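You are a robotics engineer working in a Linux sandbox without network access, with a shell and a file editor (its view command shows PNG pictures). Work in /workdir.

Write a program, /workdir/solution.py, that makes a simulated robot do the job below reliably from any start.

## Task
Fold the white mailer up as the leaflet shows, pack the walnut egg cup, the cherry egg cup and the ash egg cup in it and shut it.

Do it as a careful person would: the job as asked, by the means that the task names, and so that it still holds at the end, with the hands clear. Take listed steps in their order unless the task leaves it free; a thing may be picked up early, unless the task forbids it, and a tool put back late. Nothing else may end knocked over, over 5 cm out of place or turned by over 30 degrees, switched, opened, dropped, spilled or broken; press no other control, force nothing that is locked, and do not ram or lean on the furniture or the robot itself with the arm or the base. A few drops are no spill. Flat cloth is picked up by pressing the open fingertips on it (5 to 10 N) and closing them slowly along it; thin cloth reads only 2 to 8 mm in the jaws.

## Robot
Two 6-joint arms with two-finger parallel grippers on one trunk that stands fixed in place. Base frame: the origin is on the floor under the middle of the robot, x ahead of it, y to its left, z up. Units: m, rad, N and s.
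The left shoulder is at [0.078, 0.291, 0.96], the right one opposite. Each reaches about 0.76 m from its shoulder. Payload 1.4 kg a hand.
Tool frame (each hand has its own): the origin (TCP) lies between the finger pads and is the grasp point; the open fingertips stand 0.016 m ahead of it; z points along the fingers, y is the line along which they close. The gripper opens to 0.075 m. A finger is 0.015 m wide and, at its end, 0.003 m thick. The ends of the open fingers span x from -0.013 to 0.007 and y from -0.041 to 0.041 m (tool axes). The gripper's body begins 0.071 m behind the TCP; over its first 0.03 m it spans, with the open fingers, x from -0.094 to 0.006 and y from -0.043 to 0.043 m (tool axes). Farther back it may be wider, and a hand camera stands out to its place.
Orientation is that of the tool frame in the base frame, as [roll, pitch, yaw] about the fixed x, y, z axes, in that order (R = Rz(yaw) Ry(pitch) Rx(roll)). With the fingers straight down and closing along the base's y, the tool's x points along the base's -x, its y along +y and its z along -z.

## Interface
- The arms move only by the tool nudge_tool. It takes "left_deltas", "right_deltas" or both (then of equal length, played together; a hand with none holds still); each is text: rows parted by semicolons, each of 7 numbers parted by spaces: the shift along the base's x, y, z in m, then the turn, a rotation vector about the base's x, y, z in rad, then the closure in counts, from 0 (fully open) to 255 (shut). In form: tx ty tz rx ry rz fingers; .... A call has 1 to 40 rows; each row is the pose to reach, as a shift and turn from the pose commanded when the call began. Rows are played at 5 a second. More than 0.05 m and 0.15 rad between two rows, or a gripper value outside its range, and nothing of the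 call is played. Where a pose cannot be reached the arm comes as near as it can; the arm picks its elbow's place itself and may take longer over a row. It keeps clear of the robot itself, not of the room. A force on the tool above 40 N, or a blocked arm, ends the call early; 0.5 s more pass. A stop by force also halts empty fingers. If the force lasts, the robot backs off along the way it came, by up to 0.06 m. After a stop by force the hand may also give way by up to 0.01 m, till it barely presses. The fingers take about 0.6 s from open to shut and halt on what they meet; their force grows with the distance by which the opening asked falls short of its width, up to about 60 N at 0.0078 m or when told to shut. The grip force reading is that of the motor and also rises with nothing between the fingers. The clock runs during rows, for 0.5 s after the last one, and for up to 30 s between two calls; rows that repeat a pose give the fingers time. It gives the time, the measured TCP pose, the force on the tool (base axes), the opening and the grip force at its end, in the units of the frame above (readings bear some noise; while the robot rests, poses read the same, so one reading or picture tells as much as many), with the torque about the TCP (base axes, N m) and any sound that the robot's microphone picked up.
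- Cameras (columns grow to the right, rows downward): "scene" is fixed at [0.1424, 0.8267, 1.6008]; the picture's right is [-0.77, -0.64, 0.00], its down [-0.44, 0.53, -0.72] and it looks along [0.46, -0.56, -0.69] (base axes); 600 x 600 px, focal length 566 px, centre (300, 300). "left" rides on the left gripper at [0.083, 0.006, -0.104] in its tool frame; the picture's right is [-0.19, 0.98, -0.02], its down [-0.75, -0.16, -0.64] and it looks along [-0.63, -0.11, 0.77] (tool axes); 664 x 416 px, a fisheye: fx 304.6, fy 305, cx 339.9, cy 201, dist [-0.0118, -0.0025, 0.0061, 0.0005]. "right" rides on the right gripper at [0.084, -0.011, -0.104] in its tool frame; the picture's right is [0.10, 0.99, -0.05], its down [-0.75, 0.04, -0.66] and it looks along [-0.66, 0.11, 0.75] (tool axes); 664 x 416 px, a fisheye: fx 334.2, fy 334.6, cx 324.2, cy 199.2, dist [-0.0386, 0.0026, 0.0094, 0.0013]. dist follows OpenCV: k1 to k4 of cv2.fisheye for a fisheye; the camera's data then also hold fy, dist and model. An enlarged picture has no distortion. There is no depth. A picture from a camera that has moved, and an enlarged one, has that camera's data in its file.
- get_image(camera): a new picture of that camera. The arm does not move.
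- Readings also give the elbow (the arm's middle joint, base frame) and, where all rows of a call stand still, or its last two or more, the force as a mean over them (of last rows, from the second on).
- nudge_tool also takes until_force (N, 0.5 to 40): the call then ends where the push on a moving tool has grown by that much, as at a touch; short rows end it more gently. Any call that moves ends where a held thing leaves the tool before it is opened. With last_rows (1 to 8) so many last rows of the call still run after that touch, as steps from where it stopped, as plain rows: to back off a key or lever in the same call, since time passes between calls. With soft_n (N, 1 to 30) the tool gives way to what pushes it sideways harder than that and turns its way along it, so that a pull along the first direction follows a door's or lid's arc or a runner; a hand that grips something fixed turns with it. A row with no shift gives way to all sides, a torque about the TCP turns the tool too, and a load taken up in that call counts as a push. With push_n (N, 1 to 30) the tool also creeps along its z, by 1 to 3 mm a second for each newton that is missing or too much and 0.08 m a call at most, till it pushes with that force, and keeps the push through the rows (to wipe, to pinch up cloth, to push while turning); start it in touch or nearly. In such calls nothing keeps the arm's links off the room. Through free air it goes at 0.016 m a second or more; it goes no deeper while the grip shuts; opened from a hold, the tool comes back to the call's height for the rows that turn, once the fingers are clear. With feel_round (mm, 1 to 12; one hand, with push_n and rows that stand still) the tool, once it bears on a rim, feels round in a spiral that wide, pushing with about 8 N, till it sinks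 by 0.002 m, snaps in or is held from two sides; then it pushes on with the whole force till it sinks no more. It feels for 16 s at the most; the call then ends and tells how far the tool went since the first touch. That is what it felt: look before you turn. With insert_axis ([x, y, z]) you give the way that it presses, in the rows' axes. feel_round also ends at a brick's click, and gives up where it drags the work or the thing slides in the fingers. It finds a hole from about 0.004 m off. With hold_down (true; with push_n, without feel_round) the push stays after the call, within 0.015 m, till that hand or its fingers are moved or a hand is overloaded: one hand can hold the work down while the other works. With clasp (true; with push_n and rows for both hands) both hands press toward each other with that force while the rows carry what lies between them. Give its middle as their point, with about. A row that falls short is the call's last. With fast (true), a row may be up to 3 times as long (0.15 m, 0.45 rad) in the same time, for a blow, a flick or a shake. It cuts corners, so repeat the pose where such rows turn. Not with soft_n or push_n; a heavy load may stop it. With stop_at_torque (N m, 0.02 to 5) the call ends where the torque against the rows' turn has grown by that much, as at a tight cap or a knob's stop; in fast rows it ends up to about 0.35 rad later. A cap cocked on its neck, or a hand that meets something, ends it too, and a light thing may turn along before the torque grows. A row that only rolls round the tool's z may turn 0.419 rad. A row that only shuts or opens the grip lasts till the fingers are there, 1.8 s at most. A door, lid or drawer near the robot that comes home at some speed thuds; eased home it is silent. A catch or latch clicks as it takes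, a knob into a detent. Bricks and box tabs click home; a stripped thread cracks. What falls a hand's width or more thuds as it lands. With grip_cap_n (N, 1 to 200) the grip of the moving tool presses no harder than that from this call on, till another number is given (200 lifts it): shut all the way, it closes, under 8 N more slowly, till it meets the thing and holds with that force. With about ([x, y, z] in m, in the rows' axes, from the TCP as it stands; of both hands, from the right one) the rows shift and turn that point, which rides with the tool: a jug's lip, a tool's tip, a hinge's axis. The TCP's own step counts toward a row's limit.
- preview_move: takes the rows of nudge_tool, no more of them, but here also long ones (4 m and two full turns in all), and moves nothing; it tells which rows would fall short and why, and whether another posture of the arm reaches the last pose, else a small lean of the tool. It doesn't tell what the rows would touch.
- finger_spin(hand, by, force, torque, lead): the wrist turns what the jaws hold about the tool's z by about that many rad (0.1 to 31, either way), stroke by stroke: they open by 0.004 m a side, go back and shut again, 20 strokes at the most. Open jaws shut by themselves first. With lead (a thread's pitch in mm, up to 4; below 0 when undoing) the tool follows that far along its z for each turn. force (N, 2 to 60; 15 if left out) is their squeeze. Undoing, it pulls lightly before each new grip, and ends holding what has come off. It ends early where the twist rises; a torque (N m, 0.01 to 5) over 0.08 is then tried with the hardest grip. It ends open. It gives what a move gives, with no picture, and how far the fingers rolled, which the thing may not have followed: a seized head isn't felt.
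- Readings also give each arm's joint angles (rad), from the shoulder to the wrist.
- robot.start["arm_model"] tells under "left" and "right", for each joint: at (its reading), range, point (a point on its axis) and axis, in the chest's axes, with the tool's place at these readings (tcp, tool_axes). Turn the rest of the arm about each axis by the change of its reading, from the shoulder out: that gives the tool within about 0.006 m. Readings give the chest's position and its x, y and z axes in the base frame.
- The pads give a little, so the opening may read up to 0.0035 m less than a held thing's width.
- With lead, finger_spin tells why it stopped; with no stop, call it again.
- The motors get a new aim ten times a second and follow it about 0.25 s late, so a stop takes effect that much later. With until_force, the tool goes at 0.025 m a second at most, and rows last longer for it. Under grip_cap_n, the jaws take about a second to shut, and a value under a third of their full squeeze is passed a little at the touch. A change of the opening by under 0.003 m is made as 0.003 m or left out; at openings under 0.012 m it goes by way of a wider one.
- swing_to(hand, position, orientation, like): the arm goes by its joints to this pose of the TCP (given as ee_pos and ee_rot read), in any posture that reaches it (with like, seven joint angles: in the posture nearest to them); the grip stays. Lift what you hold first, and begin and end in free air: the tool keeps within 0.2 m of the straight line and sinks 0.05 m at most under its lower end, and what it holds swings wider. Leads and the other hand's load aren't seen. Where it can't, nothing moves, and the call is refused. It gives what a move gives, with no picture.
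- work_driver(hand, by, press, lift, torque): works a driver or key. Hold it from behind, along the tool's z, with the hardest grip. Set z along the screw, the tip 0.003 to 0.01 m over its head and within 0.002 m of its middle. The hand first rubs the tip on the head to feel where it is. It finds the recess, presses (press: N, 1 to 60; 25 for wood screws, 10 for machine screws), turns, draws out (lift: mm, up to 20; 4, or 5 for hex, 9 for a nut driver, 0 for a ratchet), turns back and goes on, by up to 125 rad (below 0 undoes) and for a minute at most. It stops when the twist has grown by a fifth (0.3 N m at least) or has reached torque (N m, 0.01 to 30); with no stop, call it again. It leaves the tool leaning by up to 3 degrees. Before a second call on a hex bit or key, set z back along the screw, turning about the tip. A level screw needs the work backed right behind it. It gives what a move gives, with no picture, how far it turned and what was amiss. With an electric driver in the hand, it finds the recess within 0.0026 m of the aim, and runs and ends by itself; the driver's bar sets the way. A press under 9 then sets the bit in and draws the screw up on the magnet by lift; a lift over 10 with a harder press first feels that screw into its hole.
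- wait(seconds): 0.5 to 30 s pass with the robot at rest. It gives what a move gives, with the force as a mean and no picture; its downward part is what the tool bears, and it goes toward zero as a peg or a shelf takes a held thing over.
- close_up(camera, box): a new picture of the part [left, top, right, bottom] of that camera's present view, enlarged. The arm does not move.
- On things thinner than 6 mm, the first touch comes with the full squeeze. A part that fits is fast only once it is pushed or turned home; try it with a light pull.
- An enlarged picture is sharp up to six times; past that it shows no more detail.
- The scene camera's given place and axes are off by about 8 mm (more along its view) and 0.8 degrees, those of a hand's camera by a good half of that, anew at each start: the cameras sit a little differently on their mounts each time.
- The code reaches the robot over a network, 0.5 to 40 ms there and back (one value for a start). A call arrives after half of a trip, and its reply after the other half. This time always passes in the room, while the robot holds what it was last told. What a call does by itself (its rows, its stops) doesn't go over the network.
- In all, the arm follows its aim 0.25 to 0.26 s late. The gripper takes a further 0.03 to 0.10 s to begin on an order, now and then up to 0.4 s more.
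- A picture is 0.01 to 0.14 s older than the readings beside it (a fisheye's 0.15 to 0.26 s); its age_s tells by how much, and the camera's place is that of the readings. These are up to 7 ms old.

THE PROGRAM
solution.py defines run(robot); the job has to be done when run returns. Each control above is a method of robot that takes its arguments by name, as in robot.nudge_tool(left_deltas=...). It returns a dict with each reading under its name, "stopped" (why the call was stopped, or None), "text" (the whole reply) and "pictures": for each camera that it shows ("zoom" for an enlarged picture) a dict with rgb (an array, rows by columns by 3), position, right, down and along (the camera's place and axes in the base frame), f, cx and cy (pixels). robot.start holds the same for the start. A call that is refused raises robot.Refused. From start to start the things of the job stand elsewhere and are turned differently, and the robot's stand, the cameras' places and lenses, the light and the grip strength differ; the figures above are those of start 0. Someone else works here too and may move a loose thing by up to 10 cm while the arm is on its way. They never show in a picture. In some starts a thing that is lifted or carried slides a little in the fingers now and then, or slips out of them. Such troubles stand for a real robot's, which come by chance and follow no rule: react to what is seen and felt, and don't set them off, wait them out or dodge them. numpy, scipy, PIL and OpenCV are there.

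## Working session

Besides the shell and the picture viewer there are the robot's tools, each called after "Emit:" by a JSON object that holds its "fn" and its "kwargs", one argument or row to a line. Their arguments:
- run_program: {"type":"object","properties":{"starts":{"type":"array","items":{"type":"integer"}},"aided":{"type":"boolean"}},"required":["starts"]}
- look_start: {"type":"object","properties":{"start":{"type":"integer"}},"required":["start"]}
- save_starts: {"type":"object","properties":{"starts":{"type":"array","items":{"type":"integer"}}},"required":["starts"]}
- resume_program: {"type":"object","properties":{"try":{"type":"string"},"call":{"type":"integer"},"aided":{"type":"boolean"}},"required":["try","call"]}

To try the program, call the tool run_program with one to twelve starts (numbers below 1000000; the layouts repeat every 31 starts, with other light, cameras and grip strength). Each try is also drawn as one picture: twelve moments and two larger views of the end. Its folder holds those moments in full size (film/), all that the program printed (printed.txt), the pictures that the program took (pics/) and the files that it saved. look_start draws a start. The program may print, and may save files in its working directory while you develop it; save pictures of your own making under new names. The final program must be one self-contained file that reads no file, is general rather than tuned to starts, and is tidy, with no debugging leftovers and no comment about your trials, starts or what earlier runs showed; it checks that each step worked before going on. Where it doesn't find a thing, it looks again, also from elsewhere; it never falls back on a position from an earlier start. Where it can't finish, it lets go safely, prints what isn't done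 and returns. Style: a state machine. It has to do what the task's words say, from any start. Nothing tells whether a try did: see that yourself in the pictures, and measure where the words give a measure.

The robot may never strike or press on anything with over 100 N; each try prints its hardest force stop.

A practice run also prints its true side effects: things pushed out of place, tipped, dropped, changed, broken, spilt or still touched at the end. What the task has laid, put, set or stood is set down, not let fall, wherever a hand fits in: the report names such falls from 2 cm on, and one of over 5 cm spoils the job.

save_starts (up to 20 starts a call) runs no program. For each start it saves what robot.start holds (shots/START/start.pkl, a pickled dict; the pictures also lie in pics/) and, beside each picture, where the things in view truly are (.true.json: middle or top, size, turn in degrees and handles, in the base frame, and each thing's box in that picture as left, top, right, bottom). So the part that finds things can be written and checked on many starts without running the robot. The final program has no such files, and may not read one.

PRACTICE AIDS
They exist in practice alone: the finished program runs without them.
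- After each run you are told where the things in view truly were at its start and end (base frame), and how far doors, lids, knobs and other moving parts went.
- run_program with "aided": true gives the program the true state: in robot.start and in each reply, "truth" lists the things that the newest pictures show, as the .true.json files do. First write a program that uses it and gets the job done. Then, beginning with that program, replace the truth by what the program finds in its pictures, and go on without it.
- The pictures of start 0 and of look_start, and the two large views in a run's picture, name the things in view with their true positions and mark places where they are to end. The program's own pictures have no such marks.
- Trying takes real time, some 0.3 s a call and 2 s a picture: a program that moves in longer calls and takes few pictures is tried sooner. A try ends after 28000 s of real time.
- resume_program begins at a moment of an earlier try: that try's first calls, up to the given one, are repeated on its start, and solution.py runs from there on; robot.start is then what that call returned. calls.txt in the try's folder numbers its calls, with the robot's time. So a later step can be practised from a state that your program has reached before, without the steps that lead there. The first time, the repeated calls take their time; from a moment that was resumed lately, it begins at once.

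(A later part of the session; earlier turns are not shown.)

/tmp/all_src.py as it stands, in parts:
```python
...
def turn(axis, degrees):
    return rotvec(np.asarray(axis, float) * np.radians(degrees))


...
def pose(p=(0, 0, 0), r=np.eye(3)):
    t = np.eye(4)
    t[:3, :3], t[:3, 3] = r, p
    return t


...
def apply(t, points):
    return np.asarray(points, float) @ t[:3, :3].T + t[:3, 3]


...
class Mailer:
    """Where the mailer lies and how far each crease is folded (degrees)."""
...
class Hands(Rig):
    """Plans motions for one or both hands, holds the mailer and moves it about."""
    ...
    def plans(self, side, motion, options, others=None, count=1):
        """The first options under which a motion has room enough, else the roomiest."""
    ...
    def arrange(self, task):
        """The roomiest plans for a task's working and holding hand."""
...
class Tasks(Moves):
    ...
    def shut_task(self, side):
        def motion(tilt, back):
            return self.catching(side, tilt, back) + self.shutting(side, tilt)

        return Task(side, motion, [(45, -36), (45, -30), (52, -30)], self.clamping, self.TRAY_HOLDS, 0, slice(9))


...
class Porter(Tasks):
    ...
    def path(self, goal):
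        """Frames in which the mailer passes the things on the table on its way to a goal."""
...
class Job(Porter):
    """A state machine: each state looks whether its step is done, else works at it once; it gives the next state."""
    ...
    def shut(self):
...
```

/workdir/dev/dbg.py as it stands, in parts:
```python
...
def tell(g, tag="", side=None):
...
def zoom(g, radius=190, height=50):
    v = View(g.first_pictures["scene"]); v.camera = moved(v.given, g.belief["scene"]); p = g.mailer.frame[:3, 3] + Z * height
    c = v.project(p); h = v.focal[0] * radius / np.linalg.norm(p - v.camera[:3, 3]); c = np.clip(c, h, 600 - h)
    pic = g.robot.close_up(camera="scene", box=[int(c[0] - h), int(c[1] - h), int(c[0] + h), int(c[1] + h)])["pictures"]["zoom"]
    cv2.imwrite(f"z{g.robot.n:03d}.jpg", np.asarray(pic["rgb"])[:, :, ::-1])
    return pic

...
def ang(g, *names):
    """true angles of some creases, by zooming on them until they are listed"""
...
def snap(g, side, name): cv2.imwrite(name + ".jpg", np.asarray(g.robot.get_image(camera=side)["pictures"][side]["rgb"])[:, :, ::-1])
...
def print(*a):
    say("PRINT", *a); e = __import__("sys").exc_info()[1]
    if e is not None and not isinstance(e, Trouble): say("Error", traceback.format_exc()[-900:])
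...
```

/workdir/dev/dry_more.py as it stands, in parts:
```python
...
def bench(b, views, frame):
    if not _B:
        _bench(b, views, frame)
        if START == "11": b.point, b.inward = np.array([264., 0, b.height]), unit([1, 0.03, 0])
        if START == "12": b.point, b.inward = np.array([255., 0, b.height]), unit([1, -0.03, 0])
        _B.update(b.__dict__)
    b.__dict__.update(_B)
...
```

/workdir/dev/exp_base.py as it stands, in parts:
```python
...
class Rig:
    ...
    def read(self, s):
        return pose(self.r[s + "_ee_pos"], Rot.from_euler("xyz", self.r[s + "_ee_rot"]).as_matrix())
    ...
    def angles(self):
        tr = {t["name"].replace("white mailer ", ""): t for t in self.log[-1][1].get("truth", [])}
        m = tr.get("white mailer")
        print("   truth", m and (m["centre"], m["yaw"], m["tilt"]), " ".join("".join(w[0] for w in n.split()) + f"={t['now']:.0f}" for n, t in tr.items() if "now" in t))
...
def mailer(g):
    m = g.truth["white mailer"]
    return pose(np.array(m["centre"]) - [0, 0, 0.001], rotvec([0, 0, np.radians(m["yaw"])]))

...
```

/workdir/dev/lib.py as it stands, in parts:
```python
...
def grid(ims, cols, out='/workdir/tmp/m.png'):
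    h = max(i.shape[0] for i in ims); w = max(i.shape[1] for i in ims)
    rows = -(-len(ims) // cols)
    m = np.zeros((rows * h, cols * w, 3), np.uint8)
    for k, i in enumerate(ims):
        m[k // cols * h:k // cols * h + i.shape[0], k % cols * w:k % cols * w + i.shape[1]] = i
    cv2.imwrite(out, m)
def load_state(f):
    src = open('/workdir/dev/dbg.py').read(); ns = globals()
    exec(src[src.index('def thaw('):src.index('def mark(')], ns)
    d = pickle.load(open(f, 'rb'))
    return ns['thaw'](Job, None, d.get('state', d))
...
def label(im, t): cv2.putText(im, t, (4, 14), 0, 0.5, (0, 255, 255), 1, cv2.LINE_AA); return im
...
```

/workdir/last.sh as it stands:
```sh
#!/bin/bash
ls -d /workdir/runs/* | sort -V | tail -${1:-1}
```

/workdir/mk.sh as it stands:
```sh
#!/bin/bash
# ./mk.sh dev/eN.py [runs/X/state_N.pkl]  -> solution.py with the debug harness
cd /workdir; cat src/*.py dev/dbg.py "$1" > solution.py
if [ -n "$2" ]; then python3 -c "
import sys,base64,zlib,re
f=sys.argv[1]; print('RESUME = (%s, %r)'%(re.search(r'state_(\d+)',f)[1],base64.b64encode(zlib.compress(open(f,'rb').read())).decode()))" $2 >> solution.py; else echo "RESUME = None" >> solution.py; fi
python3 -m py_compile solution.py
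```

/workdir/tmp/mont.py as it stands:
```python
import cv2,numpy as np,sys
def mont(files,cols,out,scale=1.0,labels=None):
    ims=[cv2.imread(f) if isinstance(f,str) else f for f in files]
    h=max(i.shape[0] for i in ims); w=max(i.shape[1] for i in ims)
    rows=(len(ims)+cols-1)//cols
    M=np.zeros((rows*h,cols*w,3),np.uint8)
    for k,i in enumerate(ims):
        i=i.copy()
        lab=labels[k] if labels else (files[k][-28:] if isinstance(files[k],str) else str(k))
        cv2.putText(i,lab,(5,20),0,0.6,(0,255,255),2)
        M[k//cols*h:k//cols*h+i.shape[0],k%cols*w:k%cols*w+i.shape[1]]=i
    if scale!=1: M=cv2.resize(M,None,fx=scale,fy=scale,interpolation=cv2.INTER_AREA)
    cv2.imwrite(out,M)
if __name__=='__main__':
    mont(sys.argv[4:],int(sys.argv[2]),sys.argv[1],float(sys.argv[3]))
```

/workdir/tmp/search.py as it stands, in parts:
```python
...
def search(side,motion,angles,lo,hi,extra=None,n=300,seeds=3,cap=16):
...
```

```bash
cd /workdir && cut -c1-200 $(./last.sh)/out.txt
```

```text
-- fold_walls 327
[330] look l 0.91x344 0.1s box=[437 114 733],-95,0 est=[441.1 112.1 733.2],-95.6  front=88/89 rbe=94/93 ro=?/51 ri=63/72
[335] look r 0.91x274 0.1s box=[439 114 733],-96,0 est=[441.7 113.2 733.2],-96.3  back=90/90 lbe=91/90~3 rt=50/42 ri=63/71
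[336] ro=52 rt=50 ri=63 r tip=[150.9  -0.5  94.4] aim=[150.7   0.6  97.6] F=[0. 1. 0.] o=75 box=[439 114 733],-96,0 
[337] ro=52 rt=50 ri=63 r tip=[119.8   1.   60.7] aim=[120.7   0.6  60.6] F=[ 1. -1.  1.] o=75 box=[439 114 733],-96,0 
[338] ro=55 rt=50 ri=63 r tip=[93.  1. 63.] aim=[94.6  0.6 61.5] F=[ 0.  0. -0.] o=75 box=[439 114 733],-96,0  ro=55
[339] ro=90 rt=50 ri=63 r tip=[61.6 -3.3 62.3] aim=[62.9  0.6 64.2] F=[ 3. -2.  1.] o=75 box=[438 115 733],-97,1  ro=90
[340] ro=90 rt=50 ri=63 r tip=[64.4 -3.7 48.8] aim=[69.7  0.6 47.8] F=[ 3. -2.  0.] o=48 box=[436 119 733],-98,0  lbe=94
[341] ro=90 rt=61 ri=66 r tip=[66.7 -0.5 37.2] aim=[73.   0.6 34.1] F=[ 4. -2.  2.] o=40 box=[436 120 733],-99,0  rt=61 ri=66
[342] ro=90 rt=75 ri=79 r tip=[73.   1.1 21.5] aim=[79.   0.6 20.1] F=[ 0. -1.  0.] o=27 box=[436 122 733],-99,0  rt=75 ri=79
[343] ro=89 rt=79 ri=88 r tip=[80.4 -0.7  6.3] aim=[83.   0.6  8.1] F=[-2. -0.  6.] o=26 box=[436 122 733],-99,0  rbe=90 rt=79 ri=88
   !! 345 stopped in row 2 (right hand): the held thing left the tool; the commanded pose is now the measured one
[360] look r 0.83x612 4.6s box=[439 133 733],-95,0 est=[443.9 129.3 733.2],-95.8  back=84/84 lbe=88/88 rbe=90/93 ro=90/90 rt=81/88 ri=98/90
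[362] look r 0.89x536 1.1s box=[439 133 733],-95,0 est=[443.  131.2 733.3],-95.3  lid=-21/-23 rbe=90/93~4 rt=81/89~4 ri=98/90~4
-- fold_walls 362
[366] look r 0.80x454 0.7s box=[439 133 733],-95,0 est=[444.  130.6 733.3],-95.9  rfe=90/85 rbe=90/93~5 rt=81/87~3 ri=98/98~3
   !! 367 heard: click, click
[370] look r 0.89x618 0.1s box=[439 133 733],-95,0 est=[445.7 132.  733.2],-95.9  back=86/87 lid=-21/-20 rfe=90/90 rbe=90/90 rt=88/88 ri=91/92 rw=-8/-5
-- fold_walls 370
[373] look r 0.87x410 0.1s box=[439 133 733],-95,0 est=[446.  129.8 733.3],-95.8  lbe=88/86
[377] look l 0.92x344 0.1s box=[439 134 733],-95,0 est=[444.3 131.6 733.3],-95.5  front=87/87 rw=-8/-7
   !! 385 stopped in row 1 (left hand): the held thing left the tool; the commanded pose is now the measured one
   !! 388 heard: click, click
[401] look l 0.90x561 0.1s box=[438 118 733],-96,0 est=[441.7 118.1 733.3],-96.8  front=89/90 back=?/90 lbe=90/90 lo=90/90 lt=86/88 li=93/92
PRINT Not done: fold walls, fold wings, fold tuck, pack, shut, check lid, leave
=== MARK end call 402
```

```bash
cd /workdir
cat > tmp/b4.py <<'E'
import sys; sys.path.insert(0,'/workdir/dev')
from lib import *
import time
g=load_state(sorted(glob.glob('/workdir/runs/073_start74/state_*.pkl'),key=os.path.getmtime)[-5])
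g.cups=[]; A=g.mailer.angles; S=g.CUP_SPOTS
g.bench.free[:]=300
def m(side,k,packed):
    g.packed=[S[i] for i in packed]
    ps=g.plans(side,g.gripping,[(apply(g.mailer.frame,S[k]),r,lean,56) for lean in (24,36,12,0) for r in range(0,360,15)])
    return f"{ps[0].margin:3.0f}/{ps[0].option[2]:2d}" if ps else "   -  "
print("            0|      1|0    2|01 ;   1|     0|1   ; shut")
for yaw in (-62,-75):
 for x in (390,430,470,500):
  for y in (40,-40):
    g.mailer=Mailer(pose([x,y,731],turn(Z,yaw)),A)
    g.bench.point[0]=x-125
    row=[m('right',0,[]),m('right',1,[0]),m('right',2,[0,1]),';',m('right',1,[]),m('right',0,[1])]
    g.packed=list(S)
    print(yaw,x,f"{y:3d}",*row,round(g.arrange(g.shut_task('left')).margin))
E
time OMP_NUM_THREADS=1 python3 tmp/b4.py; grep -ah "best_place" <(for d in runs/07[023]_start*; do awk '/MARK pack/,0' $d/out.txt; done) | tr '\n' ';'
```

```text
            0|      1|0    2|01 ;   1|     0|1   ; shut
-62 390  40  11/24   2/24  -1/24 ;   3/36   2/36 -99
-62 390 -40  11/24   2/24  -1/24 ;   3/36   7/36 -99
-62 430  40  11/24  -1/12  -1/24 ;   3/36   5/36 8
-62 430 -40  11/24   2/24  -1/24 ;   3/36   8/36 8
-62 470  40  11/24    -    -1/24 ;   3/36   7/36 8
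-62 470 -40  11/24   2/24  -0/24 ;   3/36   8/36 8
-62 500  40  13/24    -      -   ;   3/36   0/36 -99
-62 500 -40  11/24   2/24   0/24 ;   3/36   8/36 8
-75 390  40  11/24   1/12   2/24 ;   3/36   3/36 -99
-75 390 -40  11/24   3/24   2/24 ;   3/24   1/36 -3
-75 430  40  11/24  -2/36   2/24 ;   3/36   1/36 6
-75 430 -40  11/24   3/24   2/24 ;   3/24   1/36 8
-75 470  40  11/24  -2/36   2/24 ;   3/36   1/36 -99
-75 470 -40  11/24   3/24   1/24 ;   3/24   1/36 -99
-75 500  40  11/24    -     2/24 ;   3/36  -1/36 -99
-75 500 -40  10/24    -     1/24 ;   3/36   2/36 -99
  best_place 8 (461,40,-62) 1s;  best_place 9 (416,40,-62) 1s;  best_place 8 (401,40,-62) 2s;  best_place 9 (447,40,-62) 1s;  best_place 8 (415,40,-62) 2s;  best_place 8 (423,40,-62) 1s;  best_place 9 (479,40,-62) 1s;  best_place 9 (491,40,-62) 2s;  best_place 9 (466,40,-62) 1s;  best_place 9 (423,40,-62) 1s;  best_place 8 (415,40,-62) 1s;  best_place 9 (407,40,-62) 1s;  best_place 9 (417,40,-62) 1s;  best_place 8 (401,40,-62) 1s;  best_place 9 (413,40,-62) 1s;  best_place 8 (489,40,-62) 1s;  best_place 8 (468,40,-62) 1s;  best_place 9 (461,40,-62) 1s;  best_place 8 (467,40,-62) 1s;  best_place 8 (447,40,-62) 1s;  best_place 8 (428,40,-62) 1s;  best_place 9 (481,40,-62) 1s;  best_place 9 (468,40,-62) 1s;  best_place 8 (406,40,-62) 1s;  best_place 5 (361,40,-90) 0s;  best_place 3 (386,40,-62) 1s;  best_place 8 (472,40,-62) 1s;  best_place 8 (403,40,-62) 1s;  best_place -3 None 4s;  best_place -2 (375,0,-90) 4s;  best_place -3 None 0s;  best_place -3 None 0s;  best_place 8 (403,40,-62) 1s;
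real	0m18.206s
user	0m18.016s
sys	0m0.104s
```

```bash
cd /workdir && awk '/MARK fold_tuck/,0' runs/073_start75/out.txt | grep -av "cups" | cut -c1-190 | head -60; awk '/MARK shut/,0' runs/073_start73/out.txt | grep -av "cups" | cut -c1-190 | head -12
```

```text
=== MARK fold_tuck t=0 real=1633 call 343
[345] look r 0.89x339 0.1s box=[391  36 746],-85,0 est=[389.5  39.7 747.2],-84.4  lid=-6/-6
[352] look r 0.80x476 1.8s box=[393  37 746],-85,0 est=[389.2  37.7 747.3],-84.6  lid=?/-30 tuck=?/61
[354] look r 0.86x436 0.1s box=[393  37 746],-85,0 est=[388.6  36.8 747.3],-84.4  back=89/90
-- fold_tuck 354
=== MARK pack t=0 real=1728 call 354
  best_place 8 (403,40,-62) 1s
[359] look r 0.78x463 1.0s box=[393  37 746],-85,0 est=[391.9  38.8 747.4],-84.8  lid=-29/-29 tuck=?/59
  carry right (403,40,-62) 26s
[364] look r 0.82x473 0.5s box=[402  39 746],-62,0 est=[399.1  39.6 747.6],-61.2 
[366] look r 0.87x607 0.1s box=[402  39 746],-62,0 est=[400.3  43.3 747.5],-60.7  rw=90/95
PRINT pack: an egg cup isn't where it should be
[369] look s 0.88x694 0.1s box=[402  39 746],-62,0 est=[399.5  41.4 747.4],-61.6  rw=90/93
[372] look r 0.88x551 0.1s box=[402  39 746],-62,0 est=[399.2  41.3 747.4],-61.3  tuck=61/58 rw=90/94
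-- pack 374
[384] look r 0.83x512 0.2s box=[402  39 746],-62,0 est=[399.6  41.9 747.4],-61.6  lw=91/93 rw=90/92
  move_cup -> [[488, -401], [2, 11]] true [409  42 770] [ 312 -399  768] [ 483 -402  768] 21s
-- pack 387
[396] look r 0.79x388 1.3s box=[402  39 746],-62,0 est=[398.1  40.7 747.4],-61.3  tuck=61/60 lw=91/90
  move_cup -> [[488, -401], [2, 11], [-46, -3]] true [407  42 770] [373  83 770] [ 483 -402  768] 37s
-- pack 399
[410] look r 0.79x362 0.7s box=[401  38 746],-61,0 est=[396.3  41.9 747.4],-61.2  rw=90/88
  move_cup -> [[2, 11], [-46, -3], [49, -8]] true [407  41 770] [373  82 770] [419 -14 770] 33s
-- pack 413
=== MARK shut t=0 real=1869 call 413
[415] look r 0.82x493 0.3s box=[400  36 746],-62,0 est=[395.1  38.9 747.5],-62.0 
[420] look l 0.88x333 0.1s box=[402  37 746],-62,0 est=[396.9  38.3 747.6],-62.1 
[432] look l FAILED 5.5s box=[459  97 746],-114,0 est=[396.9  38.3 747.6],-62.1  lid=5/20~10 tuck=65/65~10
[433] look s FAILED 4.5s box=[459  97 746],-114,0 est=[396.9  38.3 747.6],-62.1  lid=5/20~10
[435] look l FAILED 5.8s box=[459  97 746],-114,0 est=[396.9  38.3 747.6],-62.1  lid=5/20~10
[436] look s FAILED 5.3s box=[459  97 746],-114,0 est=[396.9  38.3 747.6],-62.1  lid=5/20~10
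[438] look l FAILED 7.0s box=[459  97 746],-114,0 est=[396.9  38.3 747.6],-62.1  lid=5/20~11
[439] look s FAILED 6.6s box=[459  97 746],-114,0 est=[396.9  38.3 747.6],-62.1  lid=5/20~11
[441] look l FAILED 7.5s box=[459  97 746],-114,0 est=[396.9  38.3 747.6],-62.1  lid=5/20~11
[442] look s FAILED 5.9s box=[459  97 746],-114,0 est=[396.9  38.3 747.6],-62.1  lid=5/20~11
[444] look l FAILED 7.1s box=[459  97 746],-114,0 est=[396.9  38.3 747.6],-62.1  lid=5/20~11
[445] look s FAILED 6.2s box=[459  97 746],-114,0 est=[396.9  38.3 747.6],-62.1  lid=5/20~11
PRINT shut: the mailer doesn't look as it should
[446] look s FAILED 7.9s box=[459  97 746],-114,0 est=[396.9  38.3 747.6],-62.1  lid=5/20~25
[450] look r 0.66x784 9.6s box=[459  97 746],-114,0 est=[352.5 116.5 747.7],-114.0  lid=5/20~25
[452] look r 0.82x507 9.2s box=[459  97 746],-114,0 est=[453.7  98.4 747.7],-113.9  lid=5/10 tuck=65/36 lw=91/95
-- shut 452
  best_place -3 None 4s
PRINT shut: there is no place for the next fold
[453] look s 0.88x573 0.5s box=[459  97 746],-114,0 est=[454.5  98.7 747.8],-113.9  lid=5/5 tuck=65/64 lw=91/93 rw=90/90
[456] look r 0.87x667 0.1s box=[459  97 746],-114,0 est=[453.8 100.3 747.8],-114.1 
-- shut 456
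  best_place -2 (375,0,-90) 4s
[458] look r 0.72x415 1.2s box=[462 101 746],-114,0 est=[459.9 104.6 747.9],-114.3  lid=9/7 tuck=75/64
  carry right (401,33,-98) 20s
[463] look r 0.80x660 0.8s box=[402  30 746],-98,0 est=[400.3  31.3 747.7],-98.1  lid=4/5 tuck=75/65 lw=91/90
[465] look r 0.89x504 0.1s box=[402  30 746],-98,0 est=[399.2  29.9 748.1],-98.2  tuck=75/65~4 lw=91/88~2
  best_place -3 None 0s
[468] look r 0.81x444 0.3s box=[402  30 746],-98,0 est=[398.6  30.9 748.1],-98.4  tuck=75/66 rw=90/88
  carry right (391,20,-95) 12s
[473] look r 0.82x599 0.3s box=[395  17 746],-96,0 est=[391.8  18.2 748.1],-95.9  tuck=74/73 lw=91/87~3
[475] look r 0.85x479 0.1s box=[395  17 746],-96,0 est=[391.4  17.7 748.2],-95.9 
  best_place -3 None 0s
[477] look r 0.78x418 0.9s box=[396  19 746],-95,0 est=[394.1  19.7 748.3],-95.2  tuck=75/75
  carry right (375,0,-90) 15s
=== MARK shut t=0 real=1805 call 415
[417] look r 0.81x427 1.5s box=[400  48 749],-61,0 est=[398.4  46.1 747.9],-61.6  rw=80/78
[421] look l 0.84x292 0.2s box=[401  49 749],-61,0 est=[402.1  46.7 748.3],-61.8  tuck=61/61
[433] look l 0.87x462 3.8s box=[379  36 749],-54,0 est=[381.5  38.  748.5],-53.3  back=91/90 lid=6/7 tuck=77/76 rw=82/80
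=== MARK fold_wings t=0 real=1916 call 433
[436] look l 0.73x383 1.8s box=[384  20 749],-49,0 est=[379.6  22.3 748. ],-48.8 
PRINT fold_wings: no card is in the left jaws
[439] look s 0.88x730 0.8s box=[417 -24 749],-36,0 est=[394.5 -10.7 748. ],-36.1 
[443] look r 0.76x720 2.1s box=[417 -24 749],-36,0 est=[407.4 -21.1 748.5],-35.6  lw=91/92
[445] look r 0.83x592 0.3s box=[417 -24 749],-36,0 est=[411.4 -22.5 748.6],-35.5 
-- fold_wings 445
  best_place 5 (361,40,-90) 0s
```

```bash
cd /workdir && python3 log.py 073_start75 "^\[477" 2500; cd runs/073_start75; sed -n 420,433p calls.txt | tr '\n' ';'; ls pics | grep -v json | tr '\n' ' ' | tail -c 1500; ls film
```

```text
482r tuck=69 @379,0,-89; 484r lid=11; 502l lid=4 tuck=77 @357,-6,-84; 
# fold_wings t=0 call 504; 
# fold_tuck t=0 call 504; 519r lid=-30 tuck=62?; 521r rw=90/94; 
# pack t=0 call 521; 
# shut t=0 call 521;  best_place 8 (403,40,-62); 532r @404,37,-62; 534r rw=90; 
# check_lid t=1856 call 549; 552l(FAILED) lid=28/90 tuck=78/90 @397,15,-62; 554l(FAILED); 556l lid=28 tuck=78/65; 559l tuck=78; 
# fold_wings t=0 call 559; 
# fold_tuck t=0 call 559; 564l(FAILED) lid=88/29 tuck=3/78 @485,83,-67; 565r(FAILED); 566s(FAILED); 
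PRINT fold_tuck: the mailer isn't to be seen where it was; 567s(FAILED); 572r(FAILED) lid=36/29 tuck=-13/78 @275,680,-130; 573s(FAILED); 575r(FAILED); 576s(FAILED); 578r(FAILED); 579s(FAILED); 581r(FAILED); 582s(FAILED); 584r(FAILED); 585s(FAILED); 
PRINT fold_tuck: the mailer doesn't look as it should; 586s(FAILED); 590r(FAILED); 591s(FAILED); 593r(FAILED); 594s(FAILED); 596r(FAILED); 597s(FAILED); 599r(FAILED); 600s(FAILED); 602r(FAILED); 603s(FAILED); 
PRINT fold_tuck: the mailer doesn't look as it should; 604s(FAILED); 607r(FAILED); 608s(FAILED); 610r(FAILED); 611s(FAILED); 613r(FAILED); 614s(FAILED); 616r(FAILED); 617s(FAILED); 619r(FAILED); 620s(FAILED); 
PRINT fold_tuck: the mailer doesn't look as it should; 
PRINT Not done: fold tuck, pack, shut, check lid, leave; 
# end call 621;
420 1330.5 s get_image;421 1339.2 s nudge_tool;422 1342.3 s nudge_tool;423 1342.4 s get_image;424 1345.7 s nudge_tool;425 1353.4 s nudge_tool;426 1358.8 s nudge_tool;427 1358.8 s get_image;428 1361.8 s nudge_tool;429 1370.5 s nudge_tool;430 1374.0 s nudge_tool;431 1381.2 s nudge_tool;432 1381.2 s get_image;433 1386.7 s close_up;1_left.png 364_left.png 368_right.png 376_right.png 378_right.png 381_left.png 385_right.png 391_right.png 394_right.png 396_right.png 403_right.png 405_right.png 410_right.png 416_right.png 418_right.png 420_right.png 421_zoom.png 424_right.png 426_right.png 429_right.png 436_right.png 439_right.png 442_right.png 449_right.png 452_right.png 456_right.png 463_right.png 466_right.png 469_right.png 474_left.png 477_left.png 481_left.png 486_left.png 487_zoom.png 490_left.png 491_zoom.png 493_left.png 494_zoom.png 496_left.png 497_zoom.png 499_left.png 500_zoom.png 501_zoom.png 506_right.png 508_right.png 509_zoom.png 512_right.png 514_right.png 520_right.png 522_right.png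 525_right.png 530_right.png 532_right.png 534_right.png 539_right.png 541_right.png 547_left.png 551_left.png 555_left.png 560_left.png 562_left.png 565_left.png 570_right.png 578_right.png 580_right.png 586_right.png 591_right.png 593_right.png 598_left.png 601_left.png 606_left.png 612_left.png 614_left.png 616_left.png 619_left.png 624_left.png 625_right.png 626_zoom.png 627_zoom.png 633_right.png 634_zoom.png 636_right.png 637_zoom.png 639_right.png 640_zoom.png 642_right.png 643_zoom.png 645_right.png 646_zoom.png 647_zoom.png 651_right.png 652_zoom.png 654_right.png 655_zoom.png 657_right.png 658_zoom.png 660_right.png 661_zoom.png 663_right.png 664_zoom.png 665_zoom.png 669_right.png 670_zoom.png 672_right.png 673_zoom.png 675_right.png 676_zoom.png 678_right.png 679_zoom.png 681_right.png 682_zoom.png 00_0s.png
01_57s.png
02_126s.png
03_170s.png
04_278s.png
05_459s.png
06_722s.png
07_952s.png
08_1183s.png
09_1387s.png
10_1725s.png
11_2088s.png
```

```bash
cd /workdir/runs/073_start75/pics; python3 /workdir/tmp/mont.py /workdir/tmp/m.png 3 0.72 474_left.png 477_left.png 481_left.png 547_left.png 551_left.png 555_left.png 598_left.png 601_left.png 606_left.png; sed -n 532,566p ../calls.txt | tr '\n' ';' | sed 's/nudge_tool/n/g; s/get_image/i/g'; awk '/^\[532/,/^\[567/' ../out.txt | cut -c1-170
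```

```text
532 1782.2 s i;533 1787.0 s n;534 1787.0 s i;535 1791.2 s n;536 1792.6 s n;537 1799.3 s n;538 1800.1 s n;539 1800.1 s i;540 1808.8 s n;541 1812.5 s n;542 1812.5 s i;543 1815.6 s n;544 1823.2 s n;545 1828.5 s n;546 1828.5 s i;547 1836.8 s n;548 1852.4 s wait;549 1856.3 s n;550 1858.7 s n;551 1864.1 s n;552 1864.2 s i;553 1868.8 s n;554 1868.9 s i;555 1875.1 s n;556 1875.2 s i;557 1893.5 s n;558 1894.9 s n;559 1894.9 s i;560 1900.9 s n;561 1901.7 s swing_to;562 1902.4 s n;563 1903.2 s n;564 1903.2 s i;565 1904.9 s i;566 1905.2 s close_up;[532] look r 0.88x521 0.1s box=[404  37 746],-62,0 est=[398.9  39.1 747.9],-61.4  rw=90/90
[534] look r 0.82x497 0.2s box=[404  37 746],-62,0 est=[399.   38.8 747.9],-62.2  rw=90/88
[539] look l 0.86x342 0.1s box=[406  38 746],-62,0 est=[402.1  38.  748.1],-62.1  lid=-28/-29
=== MARK check_lid t=1856 real=2681 call 549
[552] look l FAILED 1.3s box=[397  15 746],-62,0 est=[402.1  38.  748.1],-62.1  back=91/90 lid=28/90~5 tuck=78/90 lw=88/90 rw=90/90
[554] look l FAILED 1.1s box=[397  15 746],-62,0 est=[402.1  38.  748.1],-62.1  lid=28/90~5 tuck=78/90
[556] look l 0.78x446 9.7s box=[397  15 746],-62,0 est=[396.6  23.2 747.6],-61.2  lid=28/29 tuck=78/65~10 lw=88/88
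[559] look l 0.84x783 1.3s box=[397  15 746],-62,0 est=[395.2  18.3 747.6],-61.1  tuck=78/78 rw=90/86
=== MARK fold_wings t=0 real=2716 call 559
=== MARK fold_tuck t=0 real=2716 call 559
[564] look l FAILED 1.7s box=[485  83 792],-67,30 est=[395.2  18.3 747.6],-61.1  lid=88/29 tuck=3/78 lw=92/88
[565] look r FAILED 0.3s box=[485  83 792],-67,30 est=[395.2  18.3 747.6],-61.1  lid=88/29~2 tuck=3/78~2 lw=92/88~2
[566] look s FAILED 1.5s box=[485  83 791],-67,30 est=[395.2  18.3 747.6],-61.1  lid=88/29~3 tuck=3/78~3 lw=92/88~3
PRINT fold_tuck: the mailer isn't to be seen where it was
[567] look s FAILED 1.5s box=[485  83 791],-67,30 est=[395.2  18.3 747.6],-61.1  lid=88/29~3 tuck=3/78~3 lw=92/88~3
```

View /workdir/tmp/m.png

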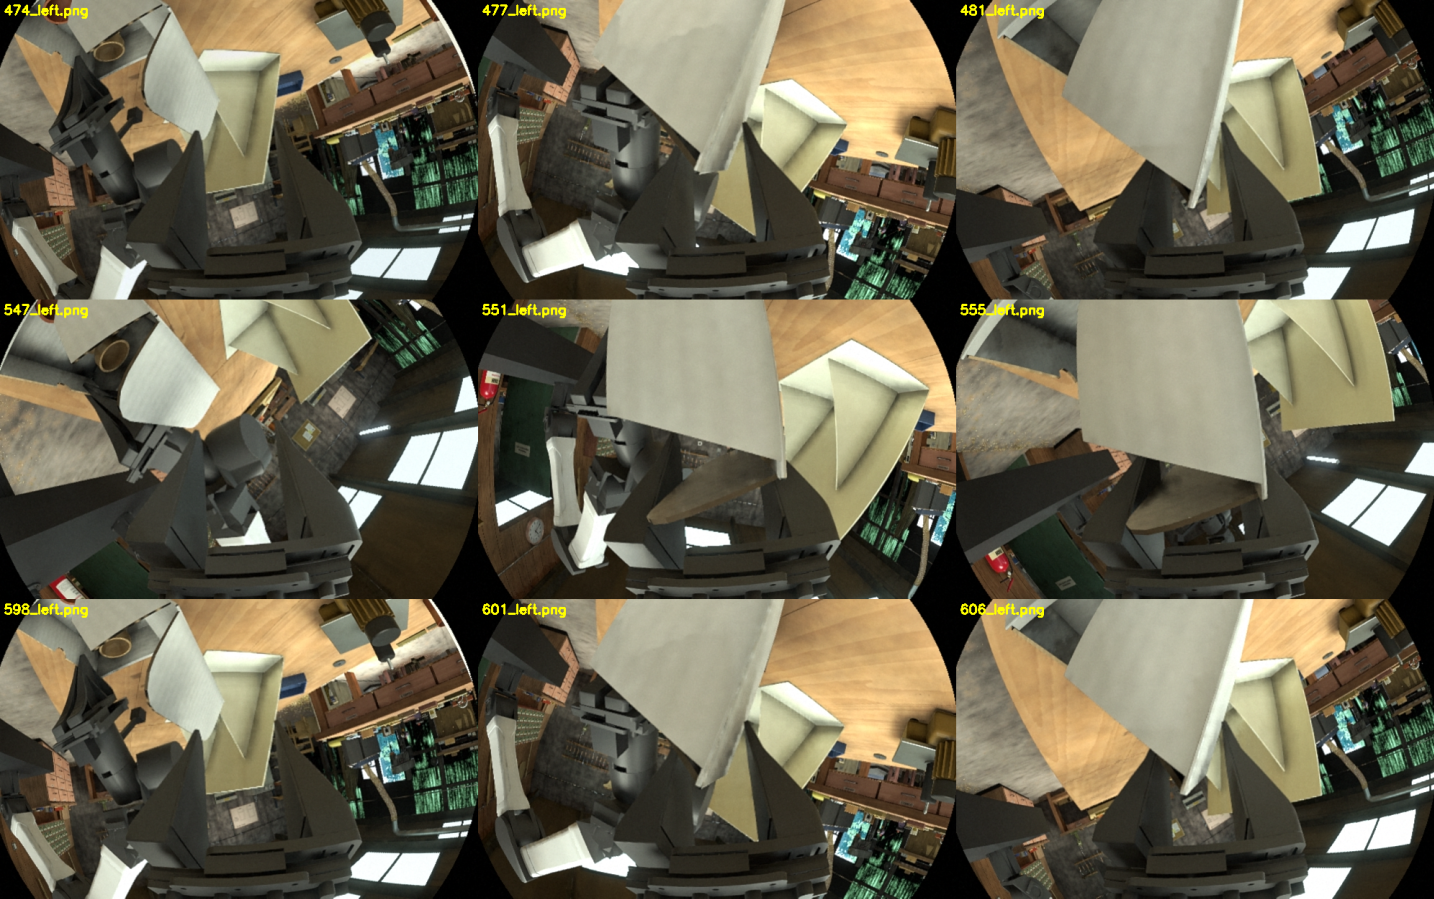

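```bash
cd /workdir && cat > tmp/b5.py <<'E'
import sys; sys.path.insert(0,'/workdir/dev')
from lib import *
ims=[]
for d in sys.argv[1:]:
    d='/workdir/runs/'+d
    out=open(d+'/out.txt').read()
    a=int(re.search(r'MARK shut.*call (\d+)',out)[1])
    calls=[l.split() for l in open(d+'/calls.txt')]
    shots=[int(c[0]) for c in calls if c[-1] in('get_image','close_up')]
    pics=sorted(p for p in glob.glob(d+'/pics/*.png') if not os.path.basename(p).startswith('000'))
    assert len(pics)==len(shots),(len(pics),len(shots))
    l=[(n,p) for n,p in zip(shots,pics) if n>a and 'left' in p][1:3]
    ims+=[label(cv2.resize(cv2.imread(p)[:,100:564],None,fx=.75,fy=.75),d[-11:]+f' {n}') for n,p in l]
grid(ims,4)
E
python3 tmp/b5.py 070_start13 073_start63 073_start64 073_start73 072_start41 073_start71
```

```text
(no output)
```

View /workdir/tmp/m.png

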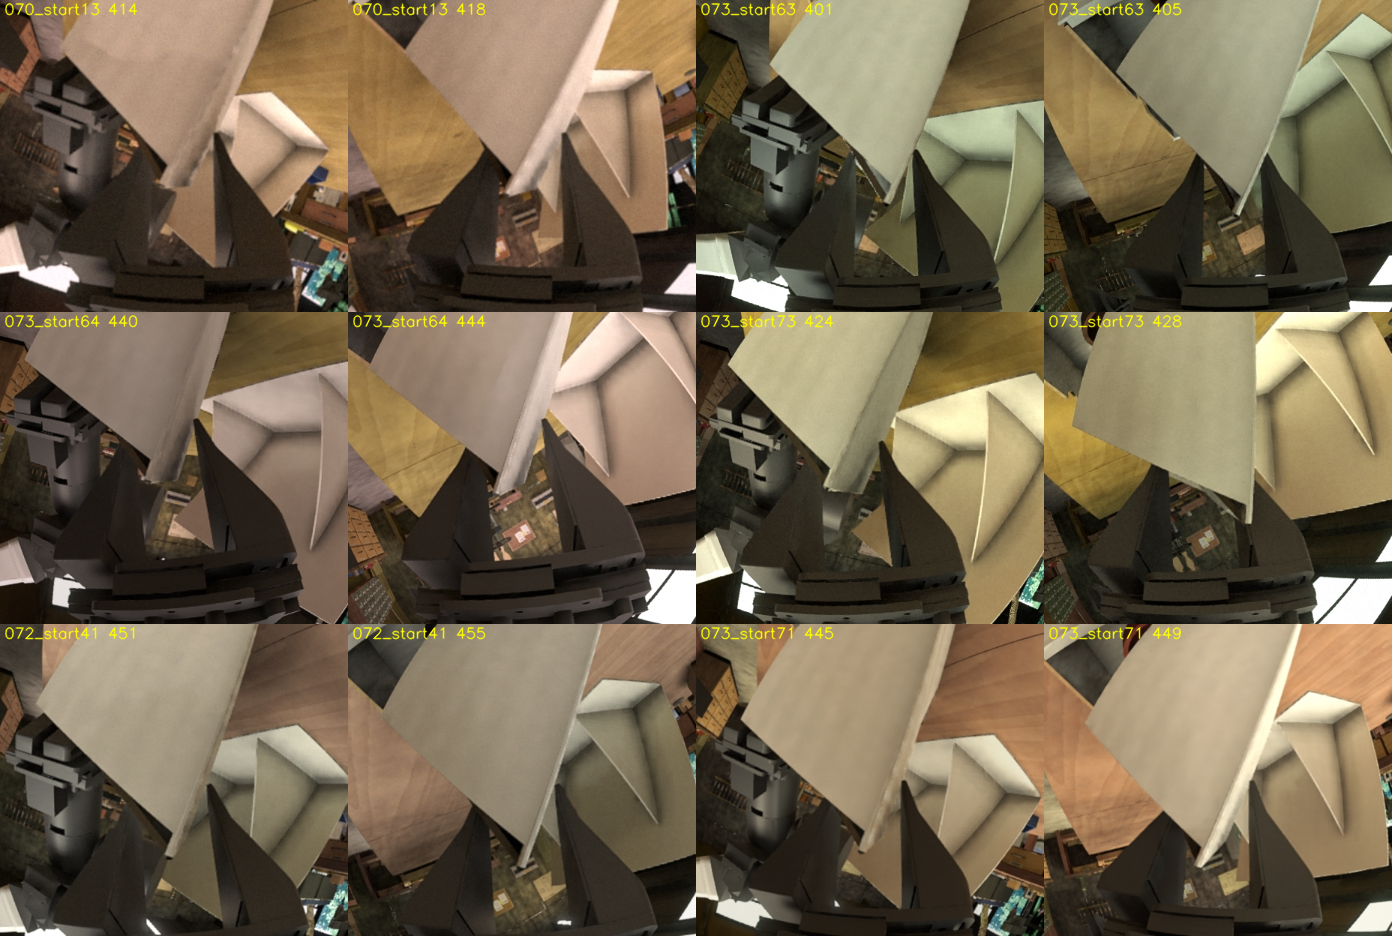

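```bash
cd /workdir && ls runs/073_start75/state_5* runs/073_start75/state_413*; cat > dev/t.py <<'E'
STOP = "check_lid"
_f = Hands.follow
def follow(g, side, keys, **o):
    if side == "left" and len(keys) in (3, 8):
        for k in keys:
            _f(g, side, [k], **o); snap(g, side, f"s{g.robot.n}"); tell(g, f"{k.mailer.angles['lid']:.0f} " + ang(g, "lid", "tuck", "left wing", "right wing", "front"), side)
            if k.mailer.angles['lid'] in (64, 77): zoom(g, 130)
    else: _f(g, side, keys, **o)
Hands.follow = follow
Job.caught = lambda *a: True
E
./mk.sh dev/t.py runs/073_start75/state_521.pkl
```

```text
runs/073_start75/state_413.pkl
runs/073_start75/state_504.pkl
runs/073_start75/state_521.pkl
runs/073_start75/state_53.pkl
runs/073_start75/state_549.pkl
runs/073_start75/state_559.pkl
```

Emit:
{"fn": "resume_program", "kwargs": {
  "try": "073_start75",
  "call": 521,
  "aided": true
}}

```text
start 75: the program ran to its end; ended at 1861 s after 51 calls; force stops 0; side effects: none; picture: runs/077_start75/film.png
truly, at the start (base frame, m): white mailer middle [0.41, 0.018, 0.746], turned -72.0 degrees; walnut egg cup middle [0.436, -0.306, 0.768], turned -77.0 degrees; white mailer inside top [0.414, 0.019, 0.747], turned -72.0 degrees; cherry egg cup middle [0.31, -0.228, 0.768], turned -109.0 degrees; ash egg cup middle [0.39, -0.217, 0.768], turned -77.0 degrees; white mailer front wall middle [0.329, -0.008, 0.746], turned to 0.0 degrees (shut 90.0, open 0.0); white mailer left front ear middle [0.295, 0.101, 0.746], turned to -0.0 degrees (shut 90.0, open 0.0); white mailer left outer wall middle [0.374, 0.13, 0.746], turned to 0.0 degrees (shut 90.0, open 0.0); white mailer left wall top middle [0.365, 0.158, 0.746],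 turned to 0.0 degrees (shut 90.0, open 0.0); white mailer left inner wall middle [0.356, 0.186, 0.746], turned to 0.0 degrees (shut 90.0, open 0.0); white mailer right front ear middle [0.365, -0.116, 0.746], turned to -0.0 degrees (shut 90.0, open 0.0); white mailer right outer wall middle [0.446, -0.094, 0.746], turned to 0.0 degrees (shut 90.0, open 0.0); white mailer left back ear middle [0.455, 0.152, 0.746], turned to 0.0 degrees (shut 90.0, open 0.0); white mailer back wall middle [0.491, 0.044, 0.746], turned to -0.0 degrees (shut 90.0, open 0.0); white mailer right inner wall middle [0.464, -0.15, 0.746], turned to 0.0 degrees (shut 90.0, open 0.0); white mailer right wall top middle [0.455, -0.122, 0.746], turned to 0.0 degrees (shut 90.0, open 0.0)
truly, at the end (base frame, m): white mailer middle [0.398, 0.029, 0.746], turned -63.0 degrees; walnut egg cup middle [0.416, 0.045, 0.77], turned -66.0 degrees; white mailer inside top [0.402, 0.031, 0.747], turned -63.0 degrees; cherry egg cup middle [0.388, 0.092, 0.77], turned -118.0 degrees; ash egg cup middle [0.422, -0.017, 0.77], turned 26.0 degrees; white mailer tuck flap middle [0.347, 0.003, 0.849], turned to 70.4 degrees (shut 90.0, open 0.0); white mailer lid middle [0.407, 0.033, 0.832], turned to 55.3 degrees (shut 90.0, open 0.0); white mailer left lid wing middle [0.358, 0.101, 0.816], turned to 88.8 degrees (shut 90.0, open 0.0); white mailer front wall middle [0.347, 0.002, 0.773], turned to 90.9 degrees (shut 90.0, open 0.0); white mailer left wall top middle [0.358, 0.108, 0.8], turned to 88.3 degrees (shut 90.0, open 0.0); white mailer right lid wing middle [0.432, -0.046, 0.816], turned to 90.4 degrees (shut 90.0, open 0.0); white mailer left front ear middle [0.329, 0.093, 0.771], turned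 to 89.5 degrees (shut 90.0, open 0.0); white mailer left inner wall middle [0.359, 0.105, 0.774], turned to 91.0 degrees (shut 90.0, open 0.0); white mailer right wall top middle [0.439, -0.05, 0.801], turned to 86.5 degrees (shut 90.0, open 0.0); white mailer left outer wall middle [0.357, 0.11, 0.774], turned to 89.5 degrees (shut 90.0, open 0.0); white mailer right front ear middle [0.41, -0.065, 0.771], turned to 89.5 degrees (shut 90.0, open 0.0)
truly, parts that move: white mailer front wall turns from 90 (shut) to 0 (open) degrees: 0 at the start, 0 to 161.5 on the way, 90.9 at the end; white mailer left front ear turns from 90 (shut) to 0 (open) degrees: -0 at the start, -73.5 to 149.9 on the way, 89.5 at the end; white mailer left outer wall turns from 90 (shut) to 0 (open) degrees: 0 at the start, 0 to 90.5 on the way, 89.5 at the end; white mailer left wall top turns from 90 (shut) to 0 (open) degrees: 0 at the start, 0 to 103.3 on the way, 88.3 at the end; white mailer left inner wall turns from 90 (shut) to 0 (open) degrees: 0 at the start, 0 to 108.7 on the way, 91 at the end; white mailer right front ear turns from 90 (shut) to 0 (open) degrees: -0 at the start, -73.5 to 152.6 on the way, 89.5 at the end; white mailer right outer wall turns from 90 (shut) to 0 (open) degrees: 0 at the start, 0 to 90.5 on the way, 89.5 at the end; white mailer left back ear turns from 90 (shut) to 0 (open) degrees: 0 at the start, -2.2 to 153.5 on the way, 89.5 at the end
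```

```bash
cd /workdir && cut -c1-200 $(./last.sh)/out.txt
```

```text
-- shut 521
  best_place 8 (403,40,-62) 1s
[527] look r 0.80x471 0.9s box=[358  -7 746],-85,0 est=[354.3  -5.9 748. ],-84.5  rw=90/92
  carry right (403,40,-62) 26s
[532] look r 0.87x521 0.1s box=[403  37 746],-62,0 est=[398.3  39.2 747.9],-61.8  rw=90/90
[535] look r 0.82x495 0.2s box=[403  37 746],-62,0 est=[398.   39.1 747.9],-62.3 
[539] look l 0.85x334 0.1s box=[405  39 746],-62,0 est=[400.1  39.1 748. ],-62.3  lid=-28/-29
[545] 22 lid=19 tuck=126 lw=91 rw=90 front=91 l tip=[  0.3  14.5 135.8] aim=[ -0.   11.6 136.5] F=[2. 1. 2.] o=35 box=[405  39 746],-62,0  back=91 lid=19 tuck=126
[547] 38 lid=34 tuck=126 lw=91 rw=90 front=91 l tip=[ -0.   -4.5 121.6] aim=[ -0.   -9.2 120.4] F=[1. 0. 1.] o=35 box=[405  39 746],-62,0  lid=34
[549] 50 lid=44 tuck=126 lw=91 rw=90 front=91 l tip=[  0.3 -16.9 109.1] aim=[ -0.  -21.5 104.9] F=[-0. -0.  1.] o=35 box=[405  39 746],-62,0  lid=44
[551] 64 lid=49 tuck=130 lw=88 rw=90 front=91 l tip=[  6.2 -21.9  98.8] aim=[ -0.  -31.4  84. ] F=[-0.  1.  3.] o=35 box=[407  36 746],-62,0  lid=49 tuck=130 lw=88
[554] 77 lid=50 tuck=138 lw=88 rw=90 front=91 l tip=[  8.9 -21.2  93.1] aim=[ -0.  -35.8  63. ] F=[-4.  1.  8.] o=36 box=[407  34 746],-62,0  tuck=138
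[557] 77 lid=49 tuck=129 lw=88 rw=90 front=91 l tip=[ 13.4 -26.6  95.2] aim=[ -0.  -39.3  65.7] F=[-3.  1.  5.] o=38 box=[407  29 746],-62,0  tuck=129
[560] 77 lid=50 tuck=120 lw=88 rw=90 front=91 l tip=[ 15.3 -27.   97. ] aim=[ -0.  -43.1  69.4] F=[-2.  0.  5.] o=43 box=[407  29 746],-62,0  tuck=120
[563] 77 lid=49 tuck=113 lw=88 rw=90 front=91 l tip=[ 18.3 -33.1  98.7] aim=[ -0.  -46.6  72.8] F=[1. 1. 4.] o=47 box=[404  23 746],-63,0  tuck=113
[566] 79 lid=66 tuck=87 lw=88 rw=90 front=91 l tip=[  9.5 -48.4  78.7] aim=[ -0.  -53.7  68.7] F=[0. 2. 2.] o=61 box=[399  28 746],-63,0  lid=66 tuck=87
[568] 90 lid=85 tuck=75 lw=89 rw=90 front=91 l tip=[  4.4 -53.2  57.7] aim=[ -0.  -56.1  52.8] F=[0. 0. 2.] o=61 box=[398  29 746],-63,0  lid=85 tuck=75
[570] 90 lid=87 tuck=66 lw=89 rw=90 front=91 l tip=[  2.1 -54.2  53.9] aim=[ -0.  -56.1  52.8] F=[-1. -1.  6.] o=61 box=[398  29 746],-63,0  lid=87 tuck=66
=== MARK check_lid t=1861 real=2350 call 572
=== MARK end call 572
```

```bash
cd /workdir/runs/077_start75; ls *.jpg | tr '\n' ' '; python3 /workdir/tmp/mont.py /workdir/tmp/m.png 2 1 z552.jpg z555.jpg s550.jpg s553.jpg; sed -n 1,75p /workdir/src/30_mailer.py
```

```text
s544.jpg s546.jpg s548.jpg s550.jpg s553.jpg s556.jpg s559.jpg s562.jpg s565.jpg s567.jpg s569.jpg v527r.jpg v532r.jpg v535r.jpg v539l.jpg z552.jpg z555.jpg z558.jpg z561.jpg z564.jpg # ---------------------------------------------------------------- the mailer's cut
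# Mailer frame: origin on the table under the floor's middle, x to the right, y toward the lid, z up.

CARD = 1.5
HALF_WIDTH, HALF_DEPTH, WALL = 90.7, 58.6, 53.5


def arc(centre, radius, start, end):
    return [(centre[0] + radius * np.cos(a), centre[1] + radius * np.sin(a))
            for a in np.radians(np.linspace(start, end, 5))]


def mirrored(half):
    return half + [(-x, y) for x, y in half[::-1]]


class Panel:
    """A stiff piece of the blank, hinged on its parent at a crease through `at`; `out` points away from it."""

    def __init__(self, parent, at, out, outline):
        self.parent = parent
        self.at, self.out = np.array([*at, CARD / 2]), np.array([*out, 0.0])
        self.axis = np.cross(self.out, Z)
        self.outline = np.array(outline, float)


def cut_panels():
    w, d, top = HALF_WIDTH, HALF_DEPTH, HALF_DEPTH + WALL
    notch = arc((0, -112.6), 10.8, 0, 80)
    panels = {
        "floor": Panel(None, (0, 0), (1, 0), mirrored([(w, -d), (w, d)])),
        "front": Panel("floor", (0, -d), (0, -1), mirrored([(88.4, -d), (88.4, -112.6)] + notch)),
        "back": Panel("floor", (0, d), (0, 1), mirrored([(88.4, d), (88.4, top)])),
        "lid": Panel("back", (0, top), (0, 1), mirrored([(82.4, top), (82.4, 225.8)])),
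        "tuck": Panel("lid", (0, 225.8), (0, 1), mirrored([(79, 225.8)] + arc((57, 253), 22, 0, 90))),
    }
    ear = np.array([(88.4, 60.7), (139, 60.7), (143, 64.7), (143, 94.8), (118, 108.6), (88.4, 111)])
    inner = [(149.5, 56.2), (202.3, 53.3), (202.3, -53.3), (149.5, -56.2)]
    wing = [(82.4, 114), (92.5, 116.5), (103.6, 124.2), (110.4, 131.7), (128.6, 162.3), (128.6, 206), (82.4, 222)]
    for side, s in SIGN.items():
        for name, parent, at, outline in (
                ("front ear", "front", (88.4, -85), ear * (1, -1)),
                ("back ear", "back", (88.4, 85), ear),
                ("outer", "floor", (w, 0), [(w, -59), (144.9, -59), (144.9, 59), (w, 59)]),
                ("top", side + " outer", (144.9, 0), [(144.9, -56), (149.5, -56), (149.5, 56), (144.9, 56)]),
                ("inner", side + " top", (149.5, 0), inner),
                ("wing", "lid", (82.4, 170), wing)):
            panels[f"{side} {name}"] = Panel(parent, (s * at[0], at[1]), (s, 0), np.array(outline) * (s, 1))
    return panels


PANELS = cut_panels()
NAMES = list(PANELS)
SLOTS = [np.array([(84.5, 18.5), (88, 18.5), (88, 43.2), (84.5, 43.2)]) * (a, b) for a in (-1, 1) for b in (-1, 1)]
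MAP_SCALE, MAP_ORIGIN, MAP_SIZE = 4, np.array([220, 130]), 1760


def panel_map():
    """The flat blank as a picture of panel numbers (-1: no card)."""
    picture = np.full((MAP_SIZE, MAP_SIZE), -1, np.int16)
    for number, outline in [*enumerate(p.outline for p in PANELS.values()), *((-1, slot) for slot in SLOTS)]:
        cv2.fillPoly(picture, [np.round((outline + MAP_ORIGIN) * MAP_SCALE).astype(np.int32)], number)
    return picture


PANEL_MAP = panel_map()
PANEL_DISTANCE = np.array([ndimage.distance_transform_edt(PANEL_MAP[::MAP_SCALE, ::MAP_SCALE] != number)
                           for number in range(len(NAMES))], np.float32)
BLANK_DISTANCE = PANEL_DISTANCE.min(0)


def panel_at(points):
    cell = np.clip((points[..., :2] + MAP_ORIGIN) * MAP_SCALE + 0.5, 0, MAP_SIZE - 1).astype(int)
    return PANEL_MAP[cell[..., 1], cell[..., 0]]
```

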